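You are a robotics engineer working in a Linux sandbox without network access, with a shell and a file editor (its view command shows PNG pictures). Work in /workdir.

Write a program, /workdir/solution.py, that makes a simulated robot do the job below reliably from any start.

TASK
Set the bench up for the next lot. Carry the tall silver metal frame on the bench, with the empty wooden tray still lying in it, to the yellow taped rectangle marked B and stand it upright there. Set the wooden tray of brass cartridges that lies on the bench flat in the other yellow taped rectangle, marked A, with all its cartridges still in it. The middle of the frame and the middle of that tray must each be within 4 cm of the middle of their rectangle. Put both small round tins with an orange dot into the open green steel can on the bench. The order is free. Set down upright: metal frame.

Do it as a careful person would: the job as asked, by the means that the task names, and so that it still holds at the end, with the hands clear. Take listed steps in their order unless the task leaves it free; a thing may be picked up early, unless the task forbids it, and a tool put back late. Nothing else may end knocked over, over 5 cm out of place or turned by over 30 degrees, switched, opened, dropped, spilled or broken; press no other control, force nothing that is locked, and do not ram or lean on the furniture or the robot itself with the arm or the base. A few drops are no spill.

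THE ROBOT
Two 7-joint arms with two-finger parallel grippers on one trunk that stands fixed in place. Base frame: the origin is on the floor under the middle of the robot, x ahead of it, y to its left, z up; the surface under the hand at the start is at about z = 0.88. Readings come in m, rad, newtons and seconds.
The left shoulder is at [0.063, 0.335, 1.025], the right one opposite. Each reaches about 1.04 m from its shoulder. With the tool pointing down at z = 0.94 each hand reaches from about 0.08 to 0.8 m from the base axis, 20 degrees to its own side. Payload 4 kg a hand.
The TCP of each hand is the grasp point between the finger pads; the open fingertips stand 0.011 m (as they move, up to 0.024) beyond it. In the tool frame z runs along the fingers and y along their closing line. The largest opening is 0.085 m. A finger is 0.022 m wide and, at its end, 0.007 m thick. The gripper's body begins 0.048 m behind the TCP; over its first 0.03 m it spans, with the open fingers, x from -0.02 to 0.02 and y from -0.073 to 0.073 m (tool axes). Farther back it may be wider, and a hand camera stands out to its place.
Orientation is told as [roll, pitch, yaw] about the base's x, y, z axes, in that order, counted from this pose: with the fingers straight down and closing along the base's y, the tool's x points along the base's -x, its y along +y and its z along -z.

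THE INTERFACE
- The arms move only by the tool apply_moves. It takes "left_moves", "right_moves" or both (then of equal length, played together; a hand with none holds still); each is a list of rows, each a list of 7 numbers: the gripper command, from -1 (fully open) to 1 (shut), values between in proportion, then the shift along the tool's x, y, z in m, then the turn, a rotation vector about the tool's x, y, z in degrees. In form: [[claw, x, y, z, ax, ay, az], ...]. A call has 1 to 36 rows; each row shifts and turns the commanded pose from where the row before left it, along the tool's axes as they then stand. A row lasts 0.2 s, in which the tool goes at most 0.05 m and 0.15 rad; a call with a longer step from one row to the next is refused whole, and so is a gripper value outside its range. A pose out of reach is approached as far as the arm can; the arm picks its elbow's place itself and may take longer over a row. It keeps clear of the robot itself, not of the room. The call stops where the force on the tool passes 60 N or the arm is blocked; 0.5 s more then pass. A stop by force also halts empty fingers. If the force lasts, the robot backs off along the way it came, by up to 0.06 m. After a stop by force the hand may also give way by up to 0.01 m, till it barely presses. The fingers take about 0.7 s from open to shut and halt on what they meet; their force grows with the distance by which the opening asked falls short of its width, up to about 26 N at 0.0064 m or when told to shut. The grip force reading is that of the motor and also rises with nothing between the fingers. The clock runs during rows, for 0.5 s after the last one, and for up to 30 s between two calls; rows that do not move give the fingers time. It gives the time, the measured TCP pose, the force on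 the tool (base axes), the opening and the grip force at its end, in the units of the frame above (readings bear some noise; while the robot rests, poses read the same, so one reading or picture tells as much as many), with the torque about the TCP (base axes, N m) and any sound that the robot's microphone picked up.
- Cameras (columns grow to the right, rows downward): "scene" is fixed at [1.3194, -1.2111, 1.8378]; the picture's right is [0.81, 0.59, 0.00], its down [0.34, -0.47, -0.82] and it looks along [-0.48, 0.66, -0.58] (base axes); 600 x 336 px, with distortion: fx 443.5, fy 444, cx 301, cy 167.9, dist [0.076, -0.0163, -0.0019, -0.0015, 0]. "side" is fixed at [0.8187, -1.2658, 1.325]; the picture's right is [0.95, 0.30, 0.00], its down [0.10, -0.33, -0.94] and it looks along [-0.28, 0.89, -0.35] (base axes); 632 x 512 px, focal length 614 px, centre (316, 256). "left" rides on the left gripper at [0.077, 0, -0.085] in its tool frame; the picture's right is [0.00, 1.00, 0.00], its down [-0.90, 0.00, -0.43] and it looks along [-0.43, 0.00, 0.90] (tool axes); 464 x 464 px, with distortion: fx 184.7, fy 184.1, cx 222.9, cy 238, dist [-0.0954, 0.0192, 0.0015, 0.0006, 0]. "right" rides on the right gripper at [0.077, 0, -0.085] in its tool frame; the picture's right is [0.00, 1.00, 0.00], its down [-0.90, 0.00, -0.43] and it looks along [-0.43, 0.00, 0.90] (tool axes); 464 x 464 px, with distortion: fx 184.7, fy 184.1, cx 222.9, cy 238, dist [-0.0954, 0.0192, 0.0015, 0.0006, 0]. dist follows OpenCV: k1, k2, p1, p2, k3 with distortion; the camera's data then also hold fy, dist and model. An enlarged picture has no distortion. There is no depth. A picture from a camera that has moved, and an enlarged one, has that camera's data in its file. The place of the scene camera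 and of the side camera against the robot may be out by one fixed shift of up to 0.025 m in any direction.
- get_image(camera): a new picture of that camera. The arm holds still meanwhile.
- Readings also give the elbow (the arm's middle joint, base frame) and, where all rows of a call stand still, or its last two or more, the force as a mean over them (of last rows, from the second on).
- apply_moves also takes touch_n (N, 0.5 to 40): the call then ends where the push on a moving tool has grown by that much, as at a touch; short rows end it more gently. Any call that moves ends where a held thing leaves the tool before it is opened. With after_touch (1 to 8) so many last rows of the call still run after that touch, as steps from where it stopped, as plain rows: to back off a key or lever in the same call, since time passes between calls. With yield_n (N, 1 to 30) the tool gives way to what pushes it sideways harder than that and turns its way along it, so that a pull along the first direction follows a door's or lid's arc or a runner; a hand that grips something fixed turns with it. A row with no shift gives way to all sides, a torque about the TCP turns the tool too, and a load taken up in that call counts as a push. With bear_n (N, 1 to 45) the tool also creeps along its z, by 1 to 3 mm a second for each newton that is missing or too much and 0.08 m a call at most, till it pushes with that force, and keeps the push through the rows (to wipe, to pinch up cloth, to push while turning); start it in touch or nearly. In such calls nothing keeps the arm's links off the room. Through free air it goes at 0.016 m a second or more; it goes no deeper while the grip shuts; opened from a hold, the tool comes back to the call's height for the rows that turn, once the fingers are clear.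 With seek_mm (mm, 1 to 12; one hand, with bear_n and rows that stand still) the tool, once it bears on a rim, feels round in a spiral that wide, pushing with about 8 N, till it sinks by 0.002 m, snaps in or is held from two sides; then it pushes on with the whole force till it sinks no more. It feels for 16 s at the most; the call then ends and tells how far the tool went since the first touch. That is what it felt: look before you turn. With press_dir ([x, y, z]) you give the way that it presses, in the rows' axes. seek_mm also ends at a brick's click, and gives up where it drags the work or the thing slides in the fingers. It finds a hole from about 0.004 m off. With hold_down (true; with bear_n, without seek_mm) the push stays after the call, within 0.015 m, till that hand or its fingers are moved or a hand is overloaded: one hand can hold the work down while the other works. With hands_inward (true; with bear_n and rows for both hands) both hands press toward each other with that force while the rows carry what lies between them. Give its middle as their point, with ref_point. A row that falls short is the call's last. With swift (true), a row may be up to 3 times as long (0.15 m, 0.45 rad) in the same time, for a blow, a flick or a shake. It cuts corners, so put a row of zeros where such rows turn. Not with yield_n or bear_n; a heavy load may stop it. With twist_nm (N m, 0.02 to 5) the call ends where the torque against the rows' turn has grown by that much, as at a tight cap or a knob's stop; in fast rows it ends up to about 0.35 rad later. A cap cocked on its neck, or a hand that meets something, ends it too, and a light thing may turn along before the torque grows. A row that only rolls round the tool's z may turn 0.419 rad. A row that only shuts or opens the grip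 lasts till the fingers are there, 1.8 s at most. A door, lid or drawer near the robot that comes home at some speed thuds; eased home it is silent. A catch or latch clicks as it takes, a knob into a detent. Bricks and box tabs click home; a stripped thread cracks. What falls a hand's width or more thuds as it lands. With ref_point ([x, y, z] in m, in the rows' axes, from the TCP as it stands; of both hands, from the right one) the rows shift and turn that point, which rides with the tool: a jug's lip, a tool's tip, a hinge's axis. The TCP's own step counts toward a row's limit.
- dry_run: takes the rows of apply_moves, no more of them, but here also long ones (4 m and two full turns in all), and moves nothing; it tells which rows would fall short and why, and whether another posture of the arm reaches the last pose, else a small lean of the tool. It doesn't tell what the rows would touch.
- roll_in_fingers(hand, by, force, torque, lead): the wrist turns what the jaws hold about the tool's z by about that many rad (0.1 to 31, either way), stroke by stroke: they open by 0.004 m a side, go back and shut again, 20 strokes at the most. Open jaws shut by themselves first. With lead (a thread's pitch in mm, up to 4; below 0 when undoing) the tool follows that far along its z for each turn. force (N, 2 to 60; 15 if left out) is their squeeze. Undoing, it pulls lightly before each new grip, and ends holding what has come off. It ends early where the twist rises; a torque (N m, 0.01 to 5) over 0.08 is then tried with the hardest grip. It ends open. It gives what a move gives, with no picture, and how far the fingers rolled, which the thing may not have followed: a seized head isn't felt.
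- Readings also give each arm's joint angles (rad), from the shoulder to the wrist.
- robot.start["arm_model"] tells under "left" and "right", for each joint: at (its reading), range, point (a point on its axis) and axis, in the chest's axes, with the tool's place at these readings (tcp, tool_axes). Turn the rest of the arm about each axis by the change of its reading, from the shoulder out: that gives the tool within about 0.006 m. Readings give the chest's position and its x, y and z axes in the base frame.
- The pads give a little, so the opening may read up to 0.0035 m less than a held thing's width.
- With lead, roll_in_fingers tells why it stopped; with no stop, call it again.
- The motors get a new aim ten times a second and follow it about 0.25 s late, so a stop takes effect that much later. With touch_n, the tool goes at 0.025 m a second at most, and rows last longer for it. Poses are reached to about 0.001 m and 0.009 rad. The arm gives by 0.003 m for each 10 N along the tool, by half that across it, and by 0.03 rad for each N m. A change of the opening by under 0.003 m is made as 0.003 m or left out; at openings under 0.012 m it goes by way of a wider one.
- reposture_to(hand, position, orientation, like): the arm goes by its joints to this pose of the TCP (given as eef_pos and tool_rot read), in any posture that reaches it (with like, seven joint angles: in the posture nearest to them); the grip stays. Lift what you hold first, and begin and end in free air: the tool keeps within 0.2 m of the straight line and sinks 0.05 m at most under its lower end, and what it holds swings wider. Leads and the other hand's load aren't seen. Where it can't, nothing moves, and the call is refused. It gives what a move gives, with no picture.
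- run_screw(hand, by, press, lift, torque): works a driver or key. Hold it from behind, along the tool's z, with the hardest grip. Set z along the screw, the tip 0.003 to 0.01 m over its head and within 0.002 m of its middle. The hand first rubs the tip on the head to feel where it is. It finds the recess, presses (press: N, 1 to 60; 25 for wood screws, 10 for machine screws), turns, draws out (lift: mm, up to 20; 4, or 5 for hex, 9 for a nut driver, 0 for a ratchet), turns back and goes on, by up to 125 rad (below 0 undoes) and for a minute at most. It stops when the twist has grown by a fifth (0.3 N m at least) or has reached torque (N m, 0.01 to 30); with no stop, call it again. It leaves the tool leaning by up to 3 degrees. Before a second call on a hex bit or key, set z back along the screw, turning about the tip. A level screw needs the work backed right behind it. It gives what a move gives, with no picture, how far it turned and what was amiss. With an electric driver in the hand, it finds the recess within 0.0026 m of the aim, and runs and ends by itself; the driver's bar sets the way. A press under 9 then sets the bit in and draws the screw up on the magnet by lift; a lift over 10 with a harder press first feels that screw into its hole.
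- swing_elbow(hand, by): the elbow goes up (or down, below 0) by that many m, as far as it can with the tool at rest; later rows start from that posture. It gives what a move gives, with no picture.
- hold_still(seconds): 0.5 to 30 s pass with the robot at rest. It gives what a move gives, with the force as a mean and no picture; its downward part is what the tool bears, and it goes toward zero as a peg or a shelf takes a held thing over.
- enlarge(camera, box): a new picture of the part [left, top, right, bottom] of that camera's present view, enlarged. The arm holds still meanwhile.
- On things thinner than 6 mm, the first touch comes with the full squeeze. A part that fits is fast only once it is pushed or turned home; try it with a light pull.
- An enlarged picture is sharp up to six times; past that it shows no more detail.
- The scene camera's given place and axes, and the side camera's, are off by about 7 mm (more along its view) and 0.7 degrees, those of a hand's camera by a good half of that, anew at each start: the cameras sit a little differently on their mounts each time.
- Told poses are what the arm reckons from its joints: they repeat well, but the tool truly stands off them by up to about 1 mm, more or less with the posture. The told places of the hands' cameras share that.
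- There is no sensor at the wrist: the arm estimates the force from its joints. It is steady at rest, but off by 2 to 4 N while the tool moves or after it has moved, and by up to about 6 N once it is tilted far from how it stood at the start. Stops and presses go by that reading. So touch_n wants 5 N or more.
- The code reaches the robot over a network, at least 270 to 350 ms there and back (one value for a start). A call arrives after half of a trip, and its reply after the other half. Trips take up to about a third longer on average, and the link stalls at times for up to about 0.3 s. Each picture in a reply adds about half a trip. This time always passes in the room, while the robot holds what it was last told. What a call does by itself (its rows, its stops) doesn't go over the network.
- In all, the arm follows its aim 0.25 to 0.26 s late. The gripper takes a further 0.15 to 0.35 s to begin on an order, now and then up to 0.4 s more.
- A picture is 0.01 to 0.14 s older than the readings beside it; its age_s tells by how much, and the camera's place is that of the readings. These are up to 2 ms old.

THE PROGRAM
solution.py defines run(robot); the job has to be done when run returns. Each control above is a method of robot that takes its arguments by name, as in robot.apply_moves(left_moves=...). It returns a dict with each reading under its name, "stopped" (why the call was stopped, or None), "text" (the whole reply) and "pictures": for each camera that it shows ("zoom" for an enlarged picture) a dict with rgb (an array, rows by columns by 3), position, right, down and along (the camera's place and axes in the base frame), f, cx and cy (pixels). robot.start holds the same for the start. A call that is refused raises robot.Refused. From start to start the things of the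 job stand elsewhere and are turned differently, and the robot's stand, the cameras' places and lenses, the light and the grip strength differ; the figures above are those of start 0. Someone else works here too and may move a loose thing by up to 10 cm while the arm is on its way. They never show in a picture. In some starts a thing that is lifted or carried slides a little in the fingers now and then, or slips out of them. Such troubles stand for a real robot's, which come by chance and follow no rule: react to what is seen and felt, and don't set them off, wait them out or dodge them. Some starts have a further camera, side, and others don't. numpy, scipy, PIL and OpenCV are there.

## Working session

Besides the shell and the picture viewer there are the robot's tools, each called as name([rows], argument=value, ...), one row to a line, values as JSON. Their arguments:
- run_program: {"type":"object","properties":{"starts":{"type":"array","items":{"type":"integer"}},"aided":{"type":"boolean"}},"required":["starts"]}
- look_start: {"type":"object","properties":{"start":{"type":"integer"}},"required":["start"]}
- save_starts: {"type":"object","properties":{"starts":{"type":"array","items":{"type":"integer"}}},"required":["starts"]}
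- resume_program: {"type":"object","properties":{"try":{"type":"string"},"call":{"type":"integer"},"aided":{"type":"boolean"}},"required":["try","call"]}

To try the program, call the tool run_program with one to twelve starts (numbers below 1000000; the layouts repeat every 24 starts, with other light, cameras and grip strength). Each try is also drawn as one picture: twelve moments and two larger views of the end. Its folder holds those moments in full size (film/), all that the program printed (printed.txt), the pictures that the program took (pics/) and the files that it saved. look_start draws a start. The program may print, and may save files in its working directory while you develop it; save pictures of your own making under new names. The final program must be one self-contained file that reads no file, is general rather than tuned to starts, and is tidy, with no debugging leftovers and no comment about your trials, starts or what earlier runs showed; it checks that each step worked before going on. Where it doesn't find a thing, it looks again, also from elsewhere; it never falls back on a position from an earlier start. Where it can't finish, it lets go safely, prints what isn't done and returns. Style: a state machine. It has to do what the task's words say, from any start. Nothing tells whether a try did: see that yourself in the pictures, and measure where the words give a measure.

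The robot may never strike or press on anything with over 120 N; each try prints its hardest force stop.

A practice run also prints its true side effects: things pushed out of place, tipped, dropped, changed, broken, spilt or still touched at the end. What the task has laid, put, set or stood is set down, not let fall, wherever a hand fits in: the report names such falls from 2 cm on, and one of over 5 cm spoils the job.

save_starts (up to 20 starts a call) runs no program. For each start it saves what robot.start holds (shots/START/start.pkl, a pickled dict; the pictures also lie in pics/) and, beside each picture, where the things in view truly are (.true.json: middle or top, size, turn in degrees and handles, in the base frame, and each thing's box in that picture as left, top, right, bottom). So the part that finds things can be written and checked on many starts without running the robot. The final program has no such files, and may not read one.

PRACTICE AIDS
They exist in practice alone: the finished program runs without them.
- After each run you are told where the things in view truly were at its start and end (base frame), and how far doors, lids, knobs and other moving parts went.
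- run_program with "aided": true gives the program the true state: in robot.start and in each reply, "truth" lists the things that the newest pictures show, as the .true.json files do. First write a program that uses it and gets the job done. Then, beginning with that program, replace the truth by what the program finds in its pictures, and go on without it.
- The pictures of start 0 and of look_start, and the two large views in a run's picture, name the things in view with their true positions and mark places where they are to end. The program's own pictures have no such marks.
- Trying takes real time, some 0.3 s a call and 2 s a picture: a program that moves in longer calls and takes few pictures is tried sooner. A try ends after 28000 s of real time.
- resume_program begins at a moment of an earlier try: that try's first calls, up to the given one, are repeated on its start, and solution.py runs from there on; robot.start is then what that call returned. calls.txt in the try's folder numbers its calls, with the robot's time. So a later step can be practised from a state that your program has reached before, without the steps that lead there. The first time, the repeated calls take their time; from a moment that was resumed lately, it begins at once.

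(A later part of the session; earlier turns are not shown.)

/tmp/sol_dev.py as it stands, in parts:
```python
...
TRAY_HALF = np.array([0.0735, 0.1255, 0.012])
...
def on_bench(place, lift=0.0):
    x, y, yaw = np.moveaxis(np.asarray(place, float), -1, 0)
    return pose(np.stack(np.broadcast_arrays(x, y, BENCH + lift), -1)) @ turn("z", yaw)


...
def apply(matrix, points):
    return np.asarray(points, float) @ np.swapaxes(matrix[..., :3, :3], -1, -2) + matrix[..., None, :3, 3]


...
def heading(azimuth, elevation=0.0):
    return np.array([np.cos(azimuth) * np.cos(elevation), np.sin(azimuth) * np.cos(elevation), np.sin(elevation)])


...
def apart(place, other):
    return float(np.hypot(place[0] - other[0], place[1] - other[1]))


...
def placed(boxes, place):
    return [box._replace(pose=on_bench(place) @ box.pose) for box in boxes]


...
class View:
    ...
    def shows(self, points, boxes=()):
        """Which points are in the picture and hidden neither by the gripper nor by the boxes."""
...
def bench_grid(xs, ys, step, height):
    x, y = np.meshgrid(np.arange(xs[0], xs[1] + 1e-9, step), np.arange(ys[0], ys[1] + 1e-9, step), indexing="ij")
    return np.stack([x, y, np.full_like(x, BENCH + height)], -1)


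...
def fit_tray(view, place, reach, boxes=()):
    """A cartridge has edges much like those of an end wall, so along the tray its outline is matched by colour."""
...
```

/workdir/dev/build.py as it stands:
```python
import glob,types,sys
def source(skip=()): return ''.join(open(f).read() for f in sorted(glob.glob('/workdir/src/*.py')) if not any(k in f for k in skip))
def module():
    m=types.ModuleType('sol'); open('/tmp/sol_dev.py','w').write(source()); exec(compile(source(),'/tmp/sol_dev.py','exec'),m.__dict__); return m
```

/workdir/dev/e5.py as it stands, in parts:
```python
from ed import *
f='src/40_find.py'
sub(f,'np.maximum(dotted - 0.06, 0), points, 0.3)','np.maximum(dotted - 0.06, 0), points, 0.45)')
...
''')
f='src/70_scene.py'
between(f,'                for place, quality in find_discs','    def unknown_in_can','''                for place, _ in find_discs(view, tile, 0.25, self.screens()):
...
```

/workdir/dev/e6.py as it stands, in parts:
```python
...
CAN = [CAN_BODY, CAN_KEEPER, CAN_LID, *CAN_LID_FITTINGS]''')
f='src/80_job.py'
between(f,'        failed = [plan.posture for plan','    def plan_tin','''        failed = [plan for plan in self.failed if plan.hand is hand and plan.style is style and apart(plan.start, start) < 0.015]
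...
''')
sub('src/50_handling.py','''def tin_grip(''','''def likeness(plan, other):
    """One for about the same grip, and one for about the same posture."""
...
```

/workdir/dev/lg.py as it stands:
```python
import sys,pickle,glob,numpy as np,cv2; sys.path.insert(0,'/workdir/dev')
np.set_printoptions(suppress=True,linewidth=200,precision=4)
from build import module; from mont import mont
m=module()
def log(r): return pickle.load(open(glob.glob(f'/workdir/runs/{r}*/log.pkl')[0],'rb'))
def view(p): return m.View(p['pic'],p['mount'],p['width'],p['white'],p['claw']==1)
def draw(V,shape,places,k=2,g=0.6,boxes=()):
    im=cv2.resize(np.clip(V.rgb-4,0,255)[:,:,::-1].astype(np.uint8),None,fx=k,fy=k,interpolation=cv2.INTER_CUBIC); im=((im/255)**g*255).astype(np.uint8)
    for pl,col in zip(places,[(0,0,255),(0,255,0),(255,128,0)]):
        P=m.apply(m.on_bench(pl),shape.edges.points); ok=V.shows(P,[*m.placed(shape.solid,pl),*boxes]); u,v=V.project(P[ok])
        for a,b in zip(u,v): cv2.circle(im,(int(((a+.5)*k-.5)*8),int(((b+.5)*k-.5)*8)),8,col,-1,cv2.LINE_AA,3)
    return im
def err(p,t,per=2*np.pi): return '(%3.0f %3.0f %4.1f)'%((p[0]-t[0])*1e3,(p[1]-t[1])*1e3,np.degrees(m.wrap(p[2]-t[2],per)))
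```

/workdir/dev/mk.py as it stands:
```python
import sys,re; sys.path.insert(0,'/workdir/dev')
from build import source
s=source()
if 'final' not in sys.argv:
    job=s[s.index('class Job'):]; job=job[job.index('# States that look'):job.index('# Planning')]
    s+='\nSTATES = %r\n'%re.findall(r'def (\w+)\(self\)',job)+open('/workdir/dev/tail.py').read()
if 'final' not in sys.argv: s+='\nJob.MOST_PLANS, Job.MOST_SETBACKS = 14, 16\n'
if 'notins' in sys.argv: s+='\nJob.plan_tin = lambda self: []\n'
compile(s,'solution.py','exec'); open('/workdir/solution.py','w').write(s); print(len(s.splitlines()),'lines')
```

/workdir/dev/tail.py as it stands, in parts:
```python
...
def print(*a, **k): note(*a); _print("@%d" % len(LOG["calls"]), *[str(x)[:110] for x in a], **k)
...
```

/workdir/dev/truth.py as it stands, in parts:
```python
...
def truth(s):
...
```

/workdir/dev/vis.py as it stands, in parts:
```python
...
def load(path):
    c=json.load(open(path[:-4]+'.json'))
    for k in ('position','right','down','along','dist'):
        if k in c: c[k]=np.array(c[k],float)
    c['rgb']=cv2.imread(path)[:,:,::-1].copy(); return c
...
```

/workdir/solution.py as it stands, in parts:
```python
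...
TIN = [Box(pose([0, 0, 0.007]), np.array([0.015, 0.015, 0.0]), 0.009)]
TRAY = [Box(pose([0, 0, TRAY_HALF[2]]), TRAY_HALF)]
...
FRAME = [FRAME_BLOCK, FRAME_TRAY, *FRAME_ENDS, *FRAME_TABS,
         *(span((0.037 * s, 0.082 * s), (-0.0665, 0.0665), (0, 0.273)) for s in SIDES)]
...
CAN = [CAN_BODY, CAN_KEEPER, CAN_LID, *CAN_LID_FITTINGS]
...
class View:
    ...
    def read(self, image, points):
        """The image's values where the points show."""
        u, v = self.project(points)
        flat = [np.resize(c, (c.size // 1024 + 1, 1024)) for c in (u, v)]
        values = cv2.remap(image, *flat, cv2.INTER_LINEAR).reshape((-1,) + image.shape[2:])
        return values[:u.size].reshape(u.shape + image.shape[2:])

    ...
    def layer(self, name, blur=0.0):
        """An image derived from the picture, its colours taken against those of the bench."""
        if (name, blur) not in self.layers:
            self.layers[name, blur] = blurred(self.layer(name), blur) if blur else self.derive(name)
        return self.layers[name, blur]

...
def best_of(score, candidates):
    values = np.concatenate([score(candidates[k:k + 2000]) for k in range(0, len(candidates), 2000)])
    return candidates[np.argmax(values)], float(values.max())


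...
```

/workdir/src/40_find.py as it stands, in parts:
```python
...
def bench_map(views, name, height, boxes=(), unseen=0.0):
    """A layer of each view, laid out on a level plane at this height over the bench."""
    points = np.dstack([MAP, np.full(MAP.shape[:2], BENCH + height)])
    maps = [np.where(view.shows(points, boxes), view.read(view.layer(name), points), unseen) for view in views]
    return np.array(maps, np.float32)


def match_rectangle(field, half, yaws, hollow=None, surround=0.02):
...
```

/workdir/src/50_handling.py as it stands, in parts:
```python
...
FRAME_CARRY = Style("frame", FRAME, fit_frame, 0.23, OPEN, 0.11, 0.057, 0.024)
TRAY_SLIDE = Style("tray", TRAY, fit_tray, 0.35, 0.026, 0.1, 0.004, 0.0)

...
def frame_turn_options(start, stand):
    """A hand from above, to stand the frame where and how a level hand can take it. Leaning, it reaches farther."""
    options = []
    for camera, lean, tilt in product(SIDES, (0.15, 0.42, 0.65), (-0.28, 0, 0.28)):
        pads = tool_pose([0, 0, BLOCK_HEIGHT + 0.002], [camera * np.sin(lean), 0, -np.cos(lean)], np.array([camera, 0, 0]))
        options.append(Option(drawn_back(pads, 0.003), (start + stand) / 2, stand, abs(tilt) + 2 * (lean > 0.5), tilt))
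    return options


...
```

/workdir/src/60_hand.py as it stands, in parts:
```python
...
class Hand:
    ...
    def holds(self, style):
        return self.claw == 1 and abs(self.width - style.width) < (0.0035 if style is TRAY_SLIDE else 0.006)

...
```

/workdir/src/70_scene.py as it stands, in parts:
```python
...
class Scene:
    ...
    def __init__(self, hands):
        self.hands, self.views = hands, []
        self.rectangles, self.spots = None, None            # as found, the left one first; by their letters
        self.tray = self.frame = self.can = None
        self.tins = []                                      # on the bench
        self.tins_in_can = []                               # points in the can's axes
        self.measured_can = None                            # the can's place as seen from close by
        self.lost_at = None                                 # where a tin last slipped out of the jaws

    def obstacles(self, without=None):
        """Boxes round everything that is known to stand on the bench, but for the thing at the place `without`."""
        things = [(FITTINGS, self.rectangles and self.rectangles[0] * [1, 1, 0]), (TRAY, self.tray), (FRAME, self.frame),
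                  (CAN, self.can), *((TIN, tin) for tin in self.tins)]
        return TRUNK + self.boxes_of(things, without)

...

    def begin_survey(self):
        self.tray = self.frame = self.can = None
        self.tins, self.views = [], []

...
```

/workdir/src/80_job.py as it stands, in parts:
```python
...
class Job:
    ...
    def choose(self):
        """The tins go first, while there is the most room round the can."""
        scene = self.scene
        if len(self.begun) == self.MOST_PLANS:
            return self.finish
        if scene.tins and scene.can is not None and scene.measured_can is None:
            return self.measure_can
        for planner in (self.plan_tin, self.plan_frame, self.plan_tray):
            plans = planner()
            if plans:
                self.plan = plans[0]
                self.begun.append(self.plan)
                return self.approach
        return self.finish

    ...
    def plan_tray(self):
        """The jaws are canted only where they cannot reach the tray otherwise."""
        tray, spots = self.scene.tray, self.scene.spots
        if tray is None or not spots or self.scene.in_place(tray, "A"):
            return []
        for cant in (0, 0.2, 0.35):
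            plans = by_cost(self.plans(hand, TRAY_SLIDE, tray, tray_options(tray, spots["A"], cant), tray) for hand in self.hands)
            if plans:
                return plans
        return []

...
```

```bash
cd /workdir; python3 - <<'EOF'
def sub(f,a,b):
    s=open(f).read(); assert s.count(a)==1,(f,a,s.count(a)); open(f,'w').write(s.replace(a,b))
f='src/70_scene.py'
sub(f,'''        self.tins = []                                      # on the bench
''','''        self.earlier_places = [None] * 3                    # of these three, before the present survey
        self.tins = []                                      # on the bench
''')
sub(f,'''    def obstacles(self, without=None):''','''    def known_places(self):
        """Of the tray, the frame and the can. To keep clear of one that is out of sight, it counts where it last stood."""
        return [before if now is None else now for now, before in zip((self.tray, self.frame, self.can), self.earlier_places)]

    def obstacles(self, without=None):''')
sub(f,'''self.rectangles[0] * [1, 1, 0]), (TRAY, self.tray), (FRAME, self.frame),
                  (CAN, self.can), *((TIN, tin) for tin in self.tins)]''','''self.rectangles[0] * [1, 1, 0]),
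                  *zip((TRAY, FRAME, CAN), self.known_places()), *((TIN, tin) for tin in self.tins)]''')
sub(f,'''    def begin_survey(self):
''','''    def begin_survey(self):
        self.earlier_places = self.known_places()
''')
f='src/80_job.py'
sub(f,'''        """The tins go first, while there is the most room round the can."""
        scene = self.scene
        if len(self.begun) == self.MOST_PLANS:
''','''        """No work is safe unless the tall things are known. The tins go first, while there is the most room round the can."""
        scene = self.scene
        _, frame, can = scene.known_places()
        if frame is None or can is None or len(self.begun) == self.MOST_PLANS:
''')
EOF
python3 dev/mk.py notins; python3 - <<'EOF'
s=open('/workdir/solution.py').read()
assert s.count('(0.15, 0.42, 0.65)')==1 and s.count('for cant in (0, 0.2, 0.35)')==1
s=s.replace('(0.15, 0.42, 0.65)','(0.65,)').replace('for cant in (0, 0.2, 0.35)','for cant in (0.35, 0.2, 0)')
open('/workdir/solution.py','w').write(s)
EOF
python3 dev/lint.py
cd dev; export OMP_NUM_THREADS=1 OPENBLAS_NUM_THREADS=1; nohup python3 t_rand.py 5000:5100 > ../v/r4.txt 2>&1 &
```

```text
1809 lines
methods never used as attribute {'__init__'}
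long lines []
[]
```

run_program(starts=[124,3,20,22,13], aided=true)

```text
start 124: the program ran to its end; ended at 323 s after 142 calls; force stops 0; side effects: none; picture: runs/033_start124/film.png
truly, at the start (base frame, m): metal frame middle [0.524, 0.021, 1.045], turned -96.0 degrees; taped spot B top [0.8, 0.07, 0.88], turned -90.0 degrees; part-filled wooden tray middle [0.615, -0.627, 0.893], turned -83.0 degrees; taped spot A top [0.8, -0.2, 0.88], turned -90.0 degrees; orange-dot desiccant tin middle [0.496, 0.243, 0.887], turned -124.0 degrees; orange-dot desiccant tin middle [0.522, 0.411, 0.887], turned -111.0 degrees; empty wooden tray middle [0.524, 0.021, 0.897], turned -96.0 degrees
truly, at the end (base frame, m): metal frame middle [0.801, 0.077, 1.045], turned -110.0 degrees; taped spot B top [0.8, 0.07, 0.88], turned -90.0 degrees; part-filled wooden tray middle [0.798, -0.196, 0.893], turned -93.0 degrees; taped spot A top [0.8, -0.2, 0.88], turned -90.0 degrees; orange-dot desiccant tin middle [0.496, 0.243, 0.887], turned -124.0 degrees; lot 2208 steel can top [0.8, 0.31, 0.883], turned 90.0 degrees; orange-dot desiccant tin middle [0.522, 0.411, 0.887], turned -111.0 degrees
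truly, parts that move: bench scale tare button slides from 0 (shut) to 2 (open) mm: -0 at the start, -0 to -0 on the way, -0 at the end; can lid turns from 0 (shut) to 103 (open) degrees: 103 at the start, 103 to 103 on the way, 103 at the end; can latch turns from 0 (shut) to 70 (open) degrees: -0 at the start, -0 to -0 on the way, -0 at the end
@142 Not done: not both tins are seen in the can
real 429 cpu 101

start 3: the program ran to its end; ended at 881 s after 404 calls; force stops 0; side effects: none; picture: runs/033_start3/film.png
truly, at the start (base frame, m): metal frame middle [0.543, 0.007, 1.045], turned 71.0 degrees; taped spot B top [0.8, 0.02, 0.88], turned -90.0 degrees; part-filled wooden tray middle [0.466, -0.415, 0.893], turned -173.0 degrees; taped spot A top [0.8, -0.25, 0.88], turned -90.0 degrees; orange-dot desiccant tin middle [0.408, 0.352, 0.887], turned 129.0 degrees; lot 2208 steel can top [0.8, 0.26, 0.883], turned 90.0 degrees; orange-dot desiccant tin middle [0.561, 0.449, 0.887], turned 72.0 degrees; brass cartridge middle [0.452, -0.308, 0.893], turned -80.0 degrees; brass cartridge middle [0.455, -0.329, 0.893], turned -80.0 degrees; brass cartridge middle [0.458, -0.351, 0.893], turned -80.0 degrees; empty wooden tray middle [0.543, 0.007, 0.897], turned 71.0 degrees; brass cartridge middle [0.461, -0.372, 0.893], turned -80.0 degrees
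truly, at the end (base frame, m): metal frame middle [0.797, 0.027, 1.045], turned 64.0 degrees; taped spot B top [0.8, 0.02, 0.88], turned -90.0 degrees; part-filled wooden tray middle [0.462, -0.415, 0.893], turned -173.0 degrees; taped spot A top [0.8, -0.25, 0.88], turned -90.0 degrees; orange-dot desiccant tin middle [0.408, 0.352, 0.887], turned 129.0 degrees; lot 2208 steel can top [0.8, 0.26, 0.883], turned 90.0 degrees; orange-dot desiccant tin middle [0.561, 0.449, 0.887], turned 72.0 degrees
truly, parts that move: bench scale tare button slides from 0 (shut) to 2 (open) mm: -0 at the start, -0 to -0 on the way, -0 at the end; can lid turns from 0 (shut) to 103 (open) degrees: 103 at the start, 103 to 103 on the way, 103 at the end; left bench drawer slides from 0 (shut) to 360 (open) mm: 0 at the start, 0 to 0 on the way, 0 at the end; can latch turns from 0 (shut) to 70 (open) degrees: -0 at the start, -0 to -0 on the way, -0 at the end; reset button slides from 0 (shut) to 4 (open) mm: -0 at the start, -0 to -0 on the way, -0 at the end; counter zero button slides from 0 (shut) to 4 (open) mm: -0 at the start, -0 to -0 on the way, -0 at the end; emergency stop slides from 0 (shut) to 8 (open) mm: 0 at the start, 0 to 0 on the way, 0 at the end; tray belt start button slides from 0 (shut) to 4 (open) mm: -0 at the start, -0 to -0 on the way, -0 at the end
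@124 Setback in grasp: the jaws are 0.008 m apart, so they do not hold the tray
@146 Setback in grasp: the tray is not where it was seen before
@170 Setback in grasp: the jaws are 0.008 m apart, so they do not hold the tray
@195 Setback in grasp: the jaws are 0.008 m apart, so they do not hold the tray
@219 Setback in grasp: the jaws are 0.008 m apart, so they do not hold the tray
@247 Setback in grasp: the jaws are 0.008 m apart, so they do not hold the tray
@272 Setback in grasp: the tray is not where it was seen before
@295 Setback in grasp: the jaws are 0.008 m apart, so they do not hold the tray
@320 Setback in grasp: the jaws are 0.008 m apart, so they do not hold the tray
@343 Setback in grasp: the tray is not where it was seen before
@367 Setback in grasp: the jaws are 0.008 m apart, so they do not hold the tray
@392 Setback in grasp: the jaws are 0.008 m apart, so they do not hold the tray
@404 Not done: the tray of cartridges is not seen lying in A
@404 Not done: not both tins are seen in the can
real 780 cpu 135

start 20: the program ran to its end; ended at 809 s after 400 calls; force stops 0; side effects: none; picture: runs/033_start20/film.png
truly, at the start (base frame, m): metal frame middle [0.641, 0.088, 1.045], turned 9.0 degrees; taped spot B top [0.85, 0.07, 0.88], turned -90.0 degrees; part-filled wooden tray middle [0.706, -0.588, 0.893], turned -166.0 degrees; taped spot A top [0.85, -0.2, 0.88], turned -90.0 degrees; orange-dot desiccant tin middle [0.445, 0.003, 0.887], turned -118.0 degrees; orange-dot desiccant tin middle [0.512, 0.37, 0.887], turned -127.0 degrees
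truly, at the end (base frame, m): metal frame middle [0.847, 0.056, 1.045], turned 58.0 degrees; taped spot B top [0.85, 0.07, 0.88], turned -90.0 degrees; part-filled wooden tray middle [0.708, -0.588, 0.893], turned -166.0 degrees; taped spot A top [0.85, -0.2, 0.88], turned -90.0 degrees; orange-dot desiccant tin middle [0.445, 0.003, 0.887], turned -118.0 degrees; orange-dot desiccant tin middle [0.512, 0.37, 0.887], turned -127.0 degrees
truly, parts that move: bench scale tare button slides from 0 (shut) to 2 (open) mm: -0 at the start, -0 to -0 on the way, -0 at the end; can lid turns from 0 (shut) to 103 (open) degrees: 103 at the start, 103 to 103 on the way, 103 at the end; can latch turns from 0 (shut) to 70 (open) degrees: -0 at the start, -0 to -0 on the way, -0 at the end; right bench drawer slides from 0 (shut) to 360 (open) mm: 0 at the start, 0 to 0 on the way, 0 at the end; tray belt jog button slides from 0 (shut) to 4 (open) mm: -0 at the start, -0 to -0 on the way, -0 at the end; reset button slides from 0 (shut) to 4 (open) mm: -0 at the start, -0 to -0 on the way, -0 at the end; blue belt direction switch turns from -45 (shut) to 45 (open) degrees: -45 at the start, -45 to -45 on the way, -45 at the end; emergency stop slides from 0 (shut) to 8 (open) mm: 0 at the start, 0 to 0 on the way, 0 at the end
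@123 Setback in grasp: the jaws are 0.008 m apart, so they do not hold the tray
@147 Setback in grasp: the tray is not where it was seen before
@170 Setback in grasp: the jaws are 0.008 m apart, so they do not hold the tray
@194 Setback in grasp: the tray is not where it was seen before
@218 Setback in grasp: the jaws are 0.008 m apart, so they do not hold the tray
@243 Setback in grasp: the jaws are 0.008 m apart, so they do not hold the tray
@267 Setback in grasp: the tray is not where it was seen before
@292 Setback in grasp: the tray is not where it was seen before
@318 Setback in grasp: the jaws are 0.008 m apart, so they do not hold the tray
@342 Setback in grasp: the jaws are 0.008 m apart, so they do not hold the tray
@364 Setback in grasp: the tray is not where it was seen before
@387 Setback in grasp: the tray is not where it was seen before
@400 Not done: the tray of cartridges is not seen lying in A
@400 Not done: not both tins are seen in the can
real 701 cpu 117

start 22: the program ran to its end; ended at 513 s after 243 calls; force stops 0; side effects: none; picture: runs/033_start22/film.png
truly, at the start (base frame, m): metal frame middle [0.458, 0.061, 1.045], turned 68.0 degrees; taped spot B top [0.8, 0.07, 0.88], turned -90.0 degrees; part-filled wooden tray middle [0.537, -0.315, 0.893], turned -29.0 degrees; taped spot A top [0.8, -0.2, 0.88], turned -90.0 degrees; orange-dot desiccant tin middle [0.562, 0.238, 0.887], turned 90.0 degrees; orange-dot desiccant tin middle [0.501, 0.546, 0.887], turned 148.0 degrees; empty wooden tray middle [0.458, 0.061, 0.897], turned 68.0 degrees; brass cartridge middle [0.578, -0.239, 0.893], turned 64.0 degrees; brass cartridge middle [0.558, -0.277, 0.893], turned 64.0 degrees
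truly, at the end (base frame, m): metal frame middle [0.803, 0.076, 1.045], turned 64.0 degrees; taped spot B top [0.8, 0.07, 0.88], turned -90.0 degrees; part-filled wooden tray middle [0.799, -0.196, 0.893], turned -93.0 degrees; taped spot A top [0.8, -0.2, 0.88], turned -90.0 degrees; orange-dot desiccant tin middle [0.562, 0.238, 0.887], turned 90.0 degrees; lot 2208 steel can top [0.8, 0.31, 0.883], turned 90.0 degrees; orange-dot desiccant tin middle [0.501, 0.546, 0.887], turned 148.0 degrees
truly, parts that move: bench scale tare button slides from 0 (shut) to 2 (open) mm: -0 at the start, -0 to -0 on the way, -0 at the end; can lid turns from 0 (shut) to 103 (open) degrees: 103 at the start, 103 to 103 on the way, 103 at the end; can latch turns from 0 (shut) to 70 (open) degrees: -0 at the start, -0 to -0 on the way, -0 at the end; reset button slides from 0 (shut) to 4 (open) mm: -0 at the start, -0 to -0 on the way, -0 at the end; counter zero button slides from 0 (shut) to 4 (open) mm: -0 at the start, -0 to -0 on the way, -0 at the end; tray belt start button slides from 0 (shut) to 4 (open) mm: -0 at the start, -0 to -0 on the way, -0 at the end; tray belt stop button slides from 0 (shut) to 4 (open) mm: -0 at the start, -0 to -0 on the way, -0 at the end; blue belt start button slides from 0 (shut) to 4 (open) mm: -0 at the start, -0 to -0 on the way, -0 at the end
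@127 Setback in grasp: the jaws are 0.008 m apart, so they do not hold the tray
@154 Setback in grasp: the tray is not where it was seen before
@180 Setback in grasp: the jaws are 0.008 m apart, so they do not hold the tray
@204 Setback in grasp: the jaws are 0.008 m apart, so they do not hold the tray
@243 Not done: not both tins are seen in the can
real 509 cpu 79

start 13: the program ran to its end; ended at 857 s after 398 calls; force stops 0; side effects: none; picture: runs/033_start13/film.png
truly, at the start (base frame, m): metal frame middle [0.425, 0.117, 1.045], turned -133.0 degrees; taped spot B top [0.8, 0.12, 0.88], turned -90.0 degrees; part-filled wooden tray middle [0.59, -0.437, 0.893], turned 180.0 degrees; taped spot A top [0.8, -0.15, 0.88], turned -90.0 degrees; orange-dot desiccant tin middle [0.4, 0.416, 0.887], turned 106.0 degrees; orange-dot desiccant tin middle [0.486, 0.594, 0.887], turned -3.0 degrees; empty wooden tray middle [0.425, 0.117, 0.897], turned -133.0 degrees
truly, at the end (base frame, m): metal frame middle [0.806, 0.121, 1.045], turned -110.0 degrees; taped spot B top [0.8, 0.12, 0.88], turned -90.0 degrees; part-filled wooden tray middle [0.59, -0.437, 0.893], turned 180.0 degrees; taped spot A top [0.8, -0.15, 0.88], turned -90.0 degrees; orange-dot desiccant tin middle [0.4, 0.416, 0.887], turned 106.0 degrees; lot 2208 steel can top [0.786, 0.342, 0.883], turned 85.0 degrees; orange-dot desiccant tin middle [0.486, 0.594, 0.887], turned -3.0 degrees
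truly, parts that move: can latch turns from 0 (shut) to 70 (open) degrees: -0 at the start, -0 to -0 on the way, -0 at the end; bench scale tare button slides from 0 (shut) to 2 (open) mm: -0 at the start, -0 to -0 on the way, -0 at the end; can lid turns from 0 (shut) to 103 (open) degrees: 103 at the start, 103 to 103 on the way, 103 at the end; left bench drawer slides from 0 (shut) to 360 (open) mm: 0 at the start, 0 to 0 on the way, 0 at the end
@131 Setback in grasp: the jaws are 0.008 m apart, so they do not hold the tray
@154 Setback in grasp: the tray is not where it was seen before
@175 Setback in grasp: the tray is not where it was seen before
@198 Setback in grasp: the jaws are 0.008 m apart, so they do not hold the tray
@223 Setback in grasp: the jaws are 0.008 m apart, so they do not hold the tray
@248 Setback in grasp: the jaws are 0.008 m apart, so they do not hold the tray
@273 Setback in grasp: the jaws are 0.008 m apart, so they do not hold the tray
@295 Setback in grasp: the tray is not where it was seen before
@316 Setback in grasp: the tray is not where it was seen before
@337 Setback in grasp: the tray is not where it was seen before
@360 Setback in grasp: the jaws are 0.008 m apart, so they do not hold the tray
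@385 Setback in grasp: the jaws are 0.008 m apart, so they do not hold the tray
@398 Not done: the tray of cartridges is not seen lying in A
@398 Not done: not both tins are seen in the can
real 721 cpu 120
```

```bash
cd /workdir; for s in 3 20 13; do grep -E "plan tray|look tray|Setback" runs/033_start$s/events.txt | head -24 | cut -c1-60 | sed 's/Setback in grasp: the/SB/; s/\[.*//' | tr '\n' ';' | sed 's/@[0-9]* *//g; s/plan tray 0.004/\n/g'; echo; done; cd dev; cat > t_tv.py <<'EOF'
from lg import *
ims=[]
for r,ns in (('033_start3',(146,272)),('033_start20',(147,194)),('033_start13',(154,175))):
    L=log(r)
    for n in ns:
        p=[p for p in L['pics'] if p['n']==n][0]; V=view(p); T=p['truth']['tray'][0]; f=m.fit_tray(V,p['scene']['place'],0.008)
        print(r,n,err(f.place,T),round(f.quality,2),err(p['scene']['place'],T)); ims.append(draw(V,m.TRAY_SHAPE,[f.place],k=1,g=0.8))
cv2.imwrite('/workdir/v/tv.png',np.vstack([np.hstack(ims[:3]),np.hstack(ims[3:])]))
EOF
python3 t_tv.py
```

```text
 right 3.1 ;look tray(1 0 -0.6) q0.71 shift 6;look tray(1 0 -0.6) q0.70 shift 0;look tray(0 1 -0.5) q0.69 shift 1;SB jaws are 0.008 m apart, so they d;
 right 3.3 ;look tray(-1 -1 -0.6) q0.70 shift 8;look tray(-1 -1 0.4) q0.63 shift 0;look tray(2 -14 -0.6) q0.56 shift 13;SB tray is not where it was seen bef;
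 right 3.4 ;look tray(-2 1 -0.3) q0.69 shift 6;look tray(-1 1 -0.2) q0.67 shift 0;look tray(1 1 -0.1) q0.67 shift 2;SB jaws are 0.008 m apart, so they d;
 right 3.6 ;look tray(0 -1 -0.6) q0.66 shift 8;look tray(0 -1 -0.6) q0.63 shift 0;look tray(3 -11 -0.8) q0.54 shift 10;SB jaws are 0.008 m apart, so they d;
 right 3.8 ;look tray(1 -1 -0.5) q0.70 shift 7;look tray(1 -0 -0.8) q0.70 shift 1;look tray(1 -0 -0.9) q0.67 shift 0;

 right 3.4 ;look tray(1 1 0.6) q0.70 shift 2;look tray(1 -0 0.8) q0.68 shift 1;look tray(1 0 0.6) q0.68 shift 0;SB jaws are 0.008 m apart, so they d;
 right 3.5 ;look tray(0 -4 0.4) q0.68 shift 4;look tray(2 -3 0.4) q0.63 shift 2;look tray(4 -16 0.1) q0.55 shift 13;SB tray is not where it was seen bef;
 right 3.5 ;look tray(1 1 0.5) q0.69 shift 2;look tray(1 1 0.9) q0.67 shift 1;look tray(1 1 0.5) q0.67 shift 0;SB jaws are 0.008 m apart, so they d;
 right 3.7 ;look tray(1 -3 0.5) q0.70 shift 3;look tray(0 -4 0.4) q0.66 shift 1;look tray(4 -15 0.0) q0.46 shift 12;SB tray is not where it was seen bef;
 right 4.4 ;look tray(1 1 0.7) q0.69 shift 2;look tray(1 0 0.7) q0.69 shift 1;look tray(1 0 1.0) q0.68 shift 0;

 right 3.1 ;look tray(0 -0 -0.2) q0.69 shift 4;look tray(1 -0 -0.4) q0.68 shift 0;look tray(1 -0 -0.3) q0.67 shift 0;SB jaws are 0.008 m apart, so they d;
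 right 3.2 ;look tray(1 -3 0.1) q0.72 shift 1;look tray(1 -3 0.3) q0.65 shift 0;look tray(1 -16 -0.4) q0.41 shift 13;SB tray is not where it was seen bef;
 right 3.6 ;look tray(1 -4 -0.1) q0.66 shift 2;look tray(2 -4 0.3) q0.60 shift 1;look tray(1 -16 -0.3) q0.60 shift 12;SB tray is not where it was seen bef;
 right 3.6 ;look tray(1 -1 -0.5) q0.70 shift 3;look tray(0 -1 -0.4) q0.69 shift 0;look tray(1 -1 -0.3) q0.67 shift 0;SB jaws are 0.008 m apart, so they d;
 right 3.7 ;look tray(1 -0 -0.4) q0.73 shift 4;look tray(1 -0 -0.5) q0.71 shift 0;look tray(1 -0 -0.3) q0.68 shift 0;
033_start3 146 (  2 -14 -0.6) 0.56 ( -1  -1  0.4)
033_start3 272 ( -1  18 -1.4) 0.46 (  1   3 -0.9)
033_start20 147 (  4 -16  0.1) 0.55 (  2  -3  0.4)
033_start20 194 (  4 -15  0.0) 0.46 (  0  -4  0.4)
033_start13 154 (  1 -16 -0.4) 0.41 (  1  -3  0.3)
033_start13 175 (  1 -16 -0.3) 0.6 (  2  -4  0.3)
```

View /workdir/v/tv.png

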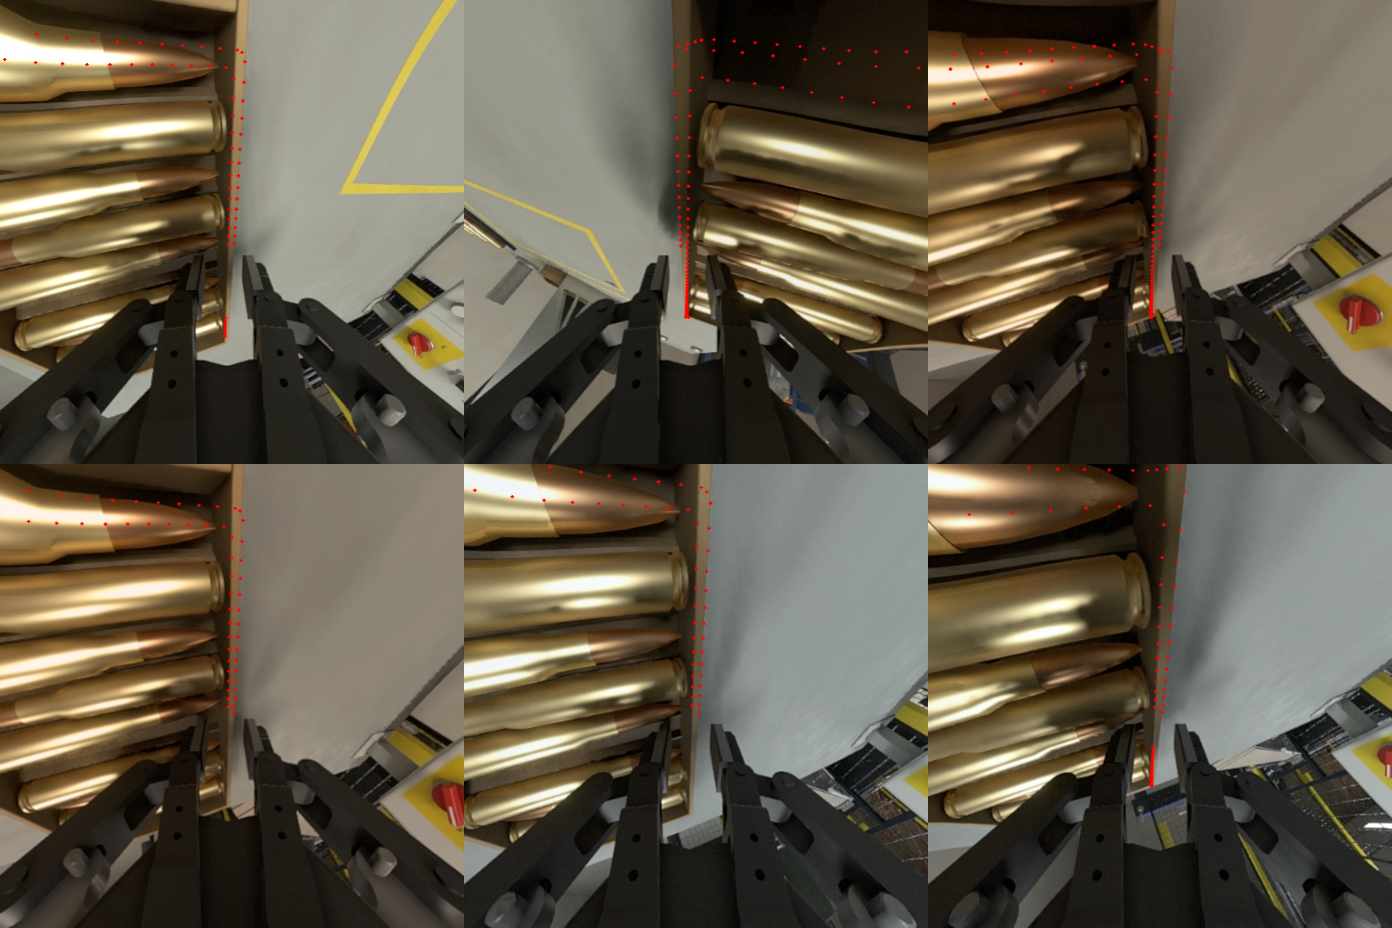

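```bash
cd /workdir/dev; export OMP_NUM_THREADS=1 OPENBLAS_NUM_THREADS=1; cat > t_tv2.py <<'EOF'
from lg import *; from truth import truth
cv2.setNumThreads(1)
probes=m.bench_grid(*np.outer(m.TRAY_HALF[:2]+[-0.01,0.04],m.SIDES),0.002,-m.BENCH).reshape(-1,3); R=[]
for f in sorted(glob.glob('/workdir/runs/0[23]*/log.pkl')):
    run=f.split('/')[3]
    if run<'026': continue
    L=pickle.load(open(f,'rb')); s=int(run.split('start')[1]); t=truth(s)['tray']; T=np.array([t[0],t[1],np.radians(t[2])]); k=0; last=-9
    for p in L['pics']:
        if p['state']=='grasp' and p['style'][0]=='tray':
            k=k+1 if p['n']-last<4 else 0; last=p['n']
            T=p['truth']['tray'][0] if p['truth']['tray'] else T; pl=p['scene']['place']
            if m.apart(pl,T)>0.03: continue
            V=view(p); pts=m.apply(m.on_bench(pl),probes); n=V.shows(pts,m.placed(m.TRAY,pl)).sum()
            r=m.fit_tray(V,pl,0.008 if k==2 else 0.02); R.append((k,n,np.dot((r.place-T)[:2],m.heading(T[2]+np.pi/2)[:2])*1e3,r.quality))
R=np.array(R); np.save('/workdir/v/tv2.npy',R)
for lo,hi in ((0,1),(1,30),(30,60),(60,100),(100,200),(200,400),(400,800),(800,9999)):
    x=R[(R[:,1]>=lo)&(R[:,1]<hi)]
    if len(x): print(lo,hi,len(x),np.bincount(x[:,0].astype(int),minlength=3),'|err|',np.round(np.percentile(np.abs(x[:,2]),[50,90,100]),1),'qmin',x[:,3].min().round(2))
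EOF
timeout 570 python3 t_tv2.py; grep -c . ../v/r4.txt; grep FAIL ../v/r4.txt
```

```text
0 1 19 [ 0  0 19] |err| [15.5 17.2 17.8] qmin 0.33
100 200 1 [0 0 1] |err| [1.8 1.8 1.8] qmin 0.66
200 400 12 [0 7 5] |err| [1.8 3.  4.1] qmin 0.6
400 800 80 [18 30 32] |err| [1.  2.8 4.1] qmin 0.62
800 9999 116 [58 39 19] |err| [1.3 3.2 5. ] qmin 0.6
39
```

```bash
cd /workdir; python3 - <<'EOF'
def sub(f,a,b):
    s=open(f).read(); assert s.count(a)==1,(f,a,s.count(a)); open(f,'w').write(s.replace(a,b))
f='src/40_find.py'
sub(f,'''view.shows(points, boxes)
        found, _ = best_of(lambda places: view.read(view.layer("wood", 1)''','''view.shows(points, boxes)
        if (weights < 0).sum() < 50:        # neither end is in the picture
            break
        found, _ = best_of(lambda places: view.read(view.layer("wood", 1)''')
sub('src/60_hand.py','(0.0035 if style is TRAY_SLIDE else 0.006)','(0.004 if style is TRAY_SLIDE else 0.006)')
sub('src/50_handling.py','0.35, 0.026, 0.1, 0.004, 0.0)','0.35, 0.026, 0.1, 0.0055, 0.0)')
EOF
python3 dev/mk.py notins; python3 - <<'EOF'
s=open('/workdir/solution.py').read()
s=s.replace('for cant in (0, 0.2, 0.35)','for cant in (0.35, 0.2, 0)')+'\nJob.plan_frame = lambda self: []\n'
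open('/workdir/solution.py','w').write(s)
EOF
cd dev; export OMP_NUM_THREADS=1 OPENBLAS_NUM_THREADS=1; timeout 500 python3 t_tv2.py | head -2
```

```text
1811 lines
0 1 19 [ 0  0 19] |err| [3.  7.1 7.3] qmin 0.32
100 200 1 [0 0 1] |err| [1.8 1.8 1.8] qmin 0.66
```

run_program(starts=[3,20,13,18], aided=true)

```text
start 3: the program ran to its end; ended at 115 s after 48 calls; force stops 0; side effects: none; picture: runs/034_start3/film.png
truly, at the start (base frame, m): metal frame middle [0.543, 0.007, 1.045], turned 71.0 degrees; taped spot B top [0.8, 0.02, 0.88], turned -90.0 degrees; part-filled wooden tray middle [0.466, -0.415, 0.893], turned -173.0 degrees; taped spot A top [0.8, -0.25, 0.88], turned -90.0 degrees; orange-dot desiccant tin middle [0.408, 0.352, 0.887], turned 129.0 degrees; lot 2208 steel can top [0.8, 0.26, 0.883], turned 90.0 degrees; orange-dot desiccant tin middle [0.561, 0.449, 0.887], turned 72.0 degrees; brass cartridge middle [0.452, -0.308, 0.893], turned -80.0 degrees; brass cartridge middle [0.455, -0.329, 0.893], turned -80.0 degrees; brass cartridge middle [0.458, -0.351, 0.893], turned -80.0 degrees; empty wooden tray middle [0.543, 0.007, 0.897], turned 71.0 degrees; brass cartridge middle [0.461, -0.372, 0.893], turned -80.0 degrees
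truly, at the end (base frame, m): metal frame middle [0.543, 0.007, 1.045], turned 71.0 degrees; taped spot B top [0.8, 0.02, 0.88], turned -90.0 degrees; part-filled wooden tray middle [0.798, -0.247, 0.893], turned -96.0 degrees; taped spot A top [0.8, -0.25, 0.88], turned -90.0 degrees; orange-dot desiccant tin middle [0.408, 0.352, 0.887], turned 129.0 degrees; lot 2208 steel can top [0.8, 0.26, 0.883], turned 90.0 degrees; orange-dot desiccant tin middle [0.561, 0.449, 0.887], turned 72.0 degrees
truly, parts that move: bench scale tare button slides from 0 (shut) to 2 (open) mm: -0 at the start, -0 to -0 on the way, -0 at the end
@48 Not done: the frame is not seen standing in B
@48 Not done: not both tins are seen in the can
real 102 cpu 14

start 20: the program ran to its end; ended at 116 s after 50 calls; force stops 0; side effects: none; picture: runs/034_start20/film.png
truly, at the start (base frame, m): metal frame middle [0.641, 0.088, 1.045], turned 9.0 degrees; taped spot B top [0.85, 0.07, 0.88], turned -90.0 degrees; part-filled wooden tray middle [0.706, -0.588, 0.893], turned -166.0 degrees; taped spot A top [0.85, -0.2, 0.88], turned -90.0 degrees; orange-dot desiccant tin middle [0.445, 0.003, 0.887], turned -118.0 degrees; orange-dot desiccant tin middle [0.512, 0.37, 0.887], turned -127.0 degrees
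truly, at the end (base frame, m): metal frame middle [0.641, 0.088, 1.045], turned 9.0 degrees; taped spot B top [0.85, 0.07, 0.88], turned -90.0 degrees; part-filled wooden tray middle [0.846, -0.201, 0.893], turned -93.0 degrees; taped spot A top [0.85, -0.2, 0.88], turned -90.0 degrees; orange-dot desiccant tin middle [0.445, 0.003, 0.887], turned -118.0 degrees; orange-dot desiccant tin middle [0.512, 0.37, 0.887], turned -127.0 degrees
truly, parts that move: bench scale tare button slides from 0 (shut) to 2 (open) mm: -0 at the start, -0 to -0 on the way, -0 at the end
@50 Not done: the frame is not seen standing in B
@50 Not done: not both tins are seen in the can
real 109 cpu 13

start 13: the program ran to its end; ended at 128 s after 54 calls; force stops 0; side effects: none; picture: runs/034_start13/film.png
truly, at the start (base frame, m): metal frame middle [0.425, 0.117, 1.045], turned -133.0 degrees; taped spot B top [0.8, 0.12, 0.88], turned -90.0 degrees; part-filled wooden tray middle [0.59, -0.437, 0.893], turned 180.0 degrees; taped spot A top [0.8, -0.15, 0.88], turned -90.0 degrees; orange-dot desiccant tin middle [0.4, 0.416, 0.887], turned 106.0 degrees; orange-dot desiccant tin middle [0.486, 0.594, 0.887], turned -3.0 degrees; empty wooden tray middle [0.425, 0.117, 0.897], turned -133.0 degrees
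truly, at the end (base frame, m): metal frame middle [0.425, 0.117, 1.045], turned -133.0 degrees; taped spot B top [0.8, 0.12, 0.88], turned -90.0 degrees; part-filled wooden tray middle [0.798, -0.152, 0.893], turned -94.0 degrees; taped spot A top [0.8, -0.15, 0.88], turned -90.0 degrees; orange-dot desiccant tin middle [0.4, 0.416, 0.887], turned 106.0 degrees; lot 2208 steel can top [0.786, 0.342, 0.883], turned 85.0 degrees; orange-dot desiccant tin middle [0.486, 0.594, 0.887], turned -3.0 degrees
truly, parts that move: can latch turns from 0 (shut) to 70 (open) degrees: -0 at the start, -0 to -0 on the way, -0 at the end; bench scale tare button slides from 0 (shut) to 2 (open) mm: -0 at the start, -0 to -0 on the way, -0 at the end; can lid turns from 0 (shut) to 103 (open) degrees: 103 at the start, 103 to 103 on the way, 103 at the end
@54 Not done: the frame is not seen standing in B
@54 Not done: not both tins are seen in the can
real 109 cpu 13

start 18: the program ran to its end; ended at 108 s after 50 calls; force stops 0; side effects: none; picture: runs/034_start18/film.png
truly, at the start (base frame, m): metal frame middle [0.627, 0.074, 1.045], turned -175.0 degrees; taped spot B top [0.85, 0.07, 0.88], turned -90.0 degrees; part-filled wooden tray middle [0.716, -0.564, 0.893], turned -5.0 degrees; taped spot A top [0.85, -0.2, 0.88], turned -90.0 degrees; orange-dot desiccant tin middle [0.466, 0.059, 0.887], turned 166.0 degrees; lot 2208 steel can top [0.85, 0.31, 0.883], turned 90.0 degrees; orange-dot desiccant tin middle [0.603, 0.456, 0.887], turned 94.0 degrees
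truly, at the end (base frame, m): metal frame middle [0.627, 0.074, 1.045], turned -175.0 degrees; taped spot B top [0.85, 0.07, 0.88], turned -90.0 degrees; part-filled wooden tray middle [0.848, -0.2, 0.893], turned 90.0 degrees; taped spot A top [0.85, -0.2, 0.88], turned -90.0 degrees; orange-dot desiccant tin middle [0.466, 0.059, 0.887], turned 166.0 degrees; lot 2208 steel can top [0.85, 0.31, 0.883], turned 90.0 degrees; orange-dot desiccant tin middle [0.603, 0.456, 0.887], turned 94.0 degrees
truly, parts that move: bench scale tare button slides from 0 (shut) to 2 (open) mm: -0 at the start, -0 to -0 on the way, -0 at the end
@50 Not done: the frame is not seen standing in B
@50 Not done: not both tins are seen in the can
real 98 cpu 13
```

```bash
cd /workdir; python3 dev/mk.py; grep -c . v/r4.txt; grep FAIL v/r4.txt; cat dev/ev.py
```

```text
1809 lines
51
import sys,glob,pickle,numpy as np
np.set_printoptions(suppress=True,linewidth=200,precision=3)
for d in sorted(glob.glob(f'/workdir/runs/{sys.argv[1]}*')):
    ev=open(d+'/events.txt').read().splitlines(); print('==',d.split('/')[-1])
    import re
    q={k:[float(re.search(r'q(-?[\d.]+)',e).group(1)) for e in ev if 'look '+k in e] for k in ('tin','frame','tray')}
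    print('  q',{k:(min(v),max(v)) for k,v in q.items() if v},'refused',sum('refused' in e for e in ev),'rooms',[e.split('room')[1].replace('drop','') for e in ev if 'entry room' in e][1::2])
    print('  plans',[' '.join(e.split()[2:6]) for e in ev if ' plan ' in e],'surveys',[e.split()[2] for e in ev if ' survey x' in e])
    L=pickle.load(open(d+'/log.pkl','rb')); t=L['pics'][-1]['truth']
    if t['frame'] and t['empty']: print('  empty-frame',(t['empty'][0]-t['frame'][0])*[1e3,1e3,57.3])
    for e in ev:
        if 'Setback' in e or 'Not done' in e: print('  ',e[:150])
```

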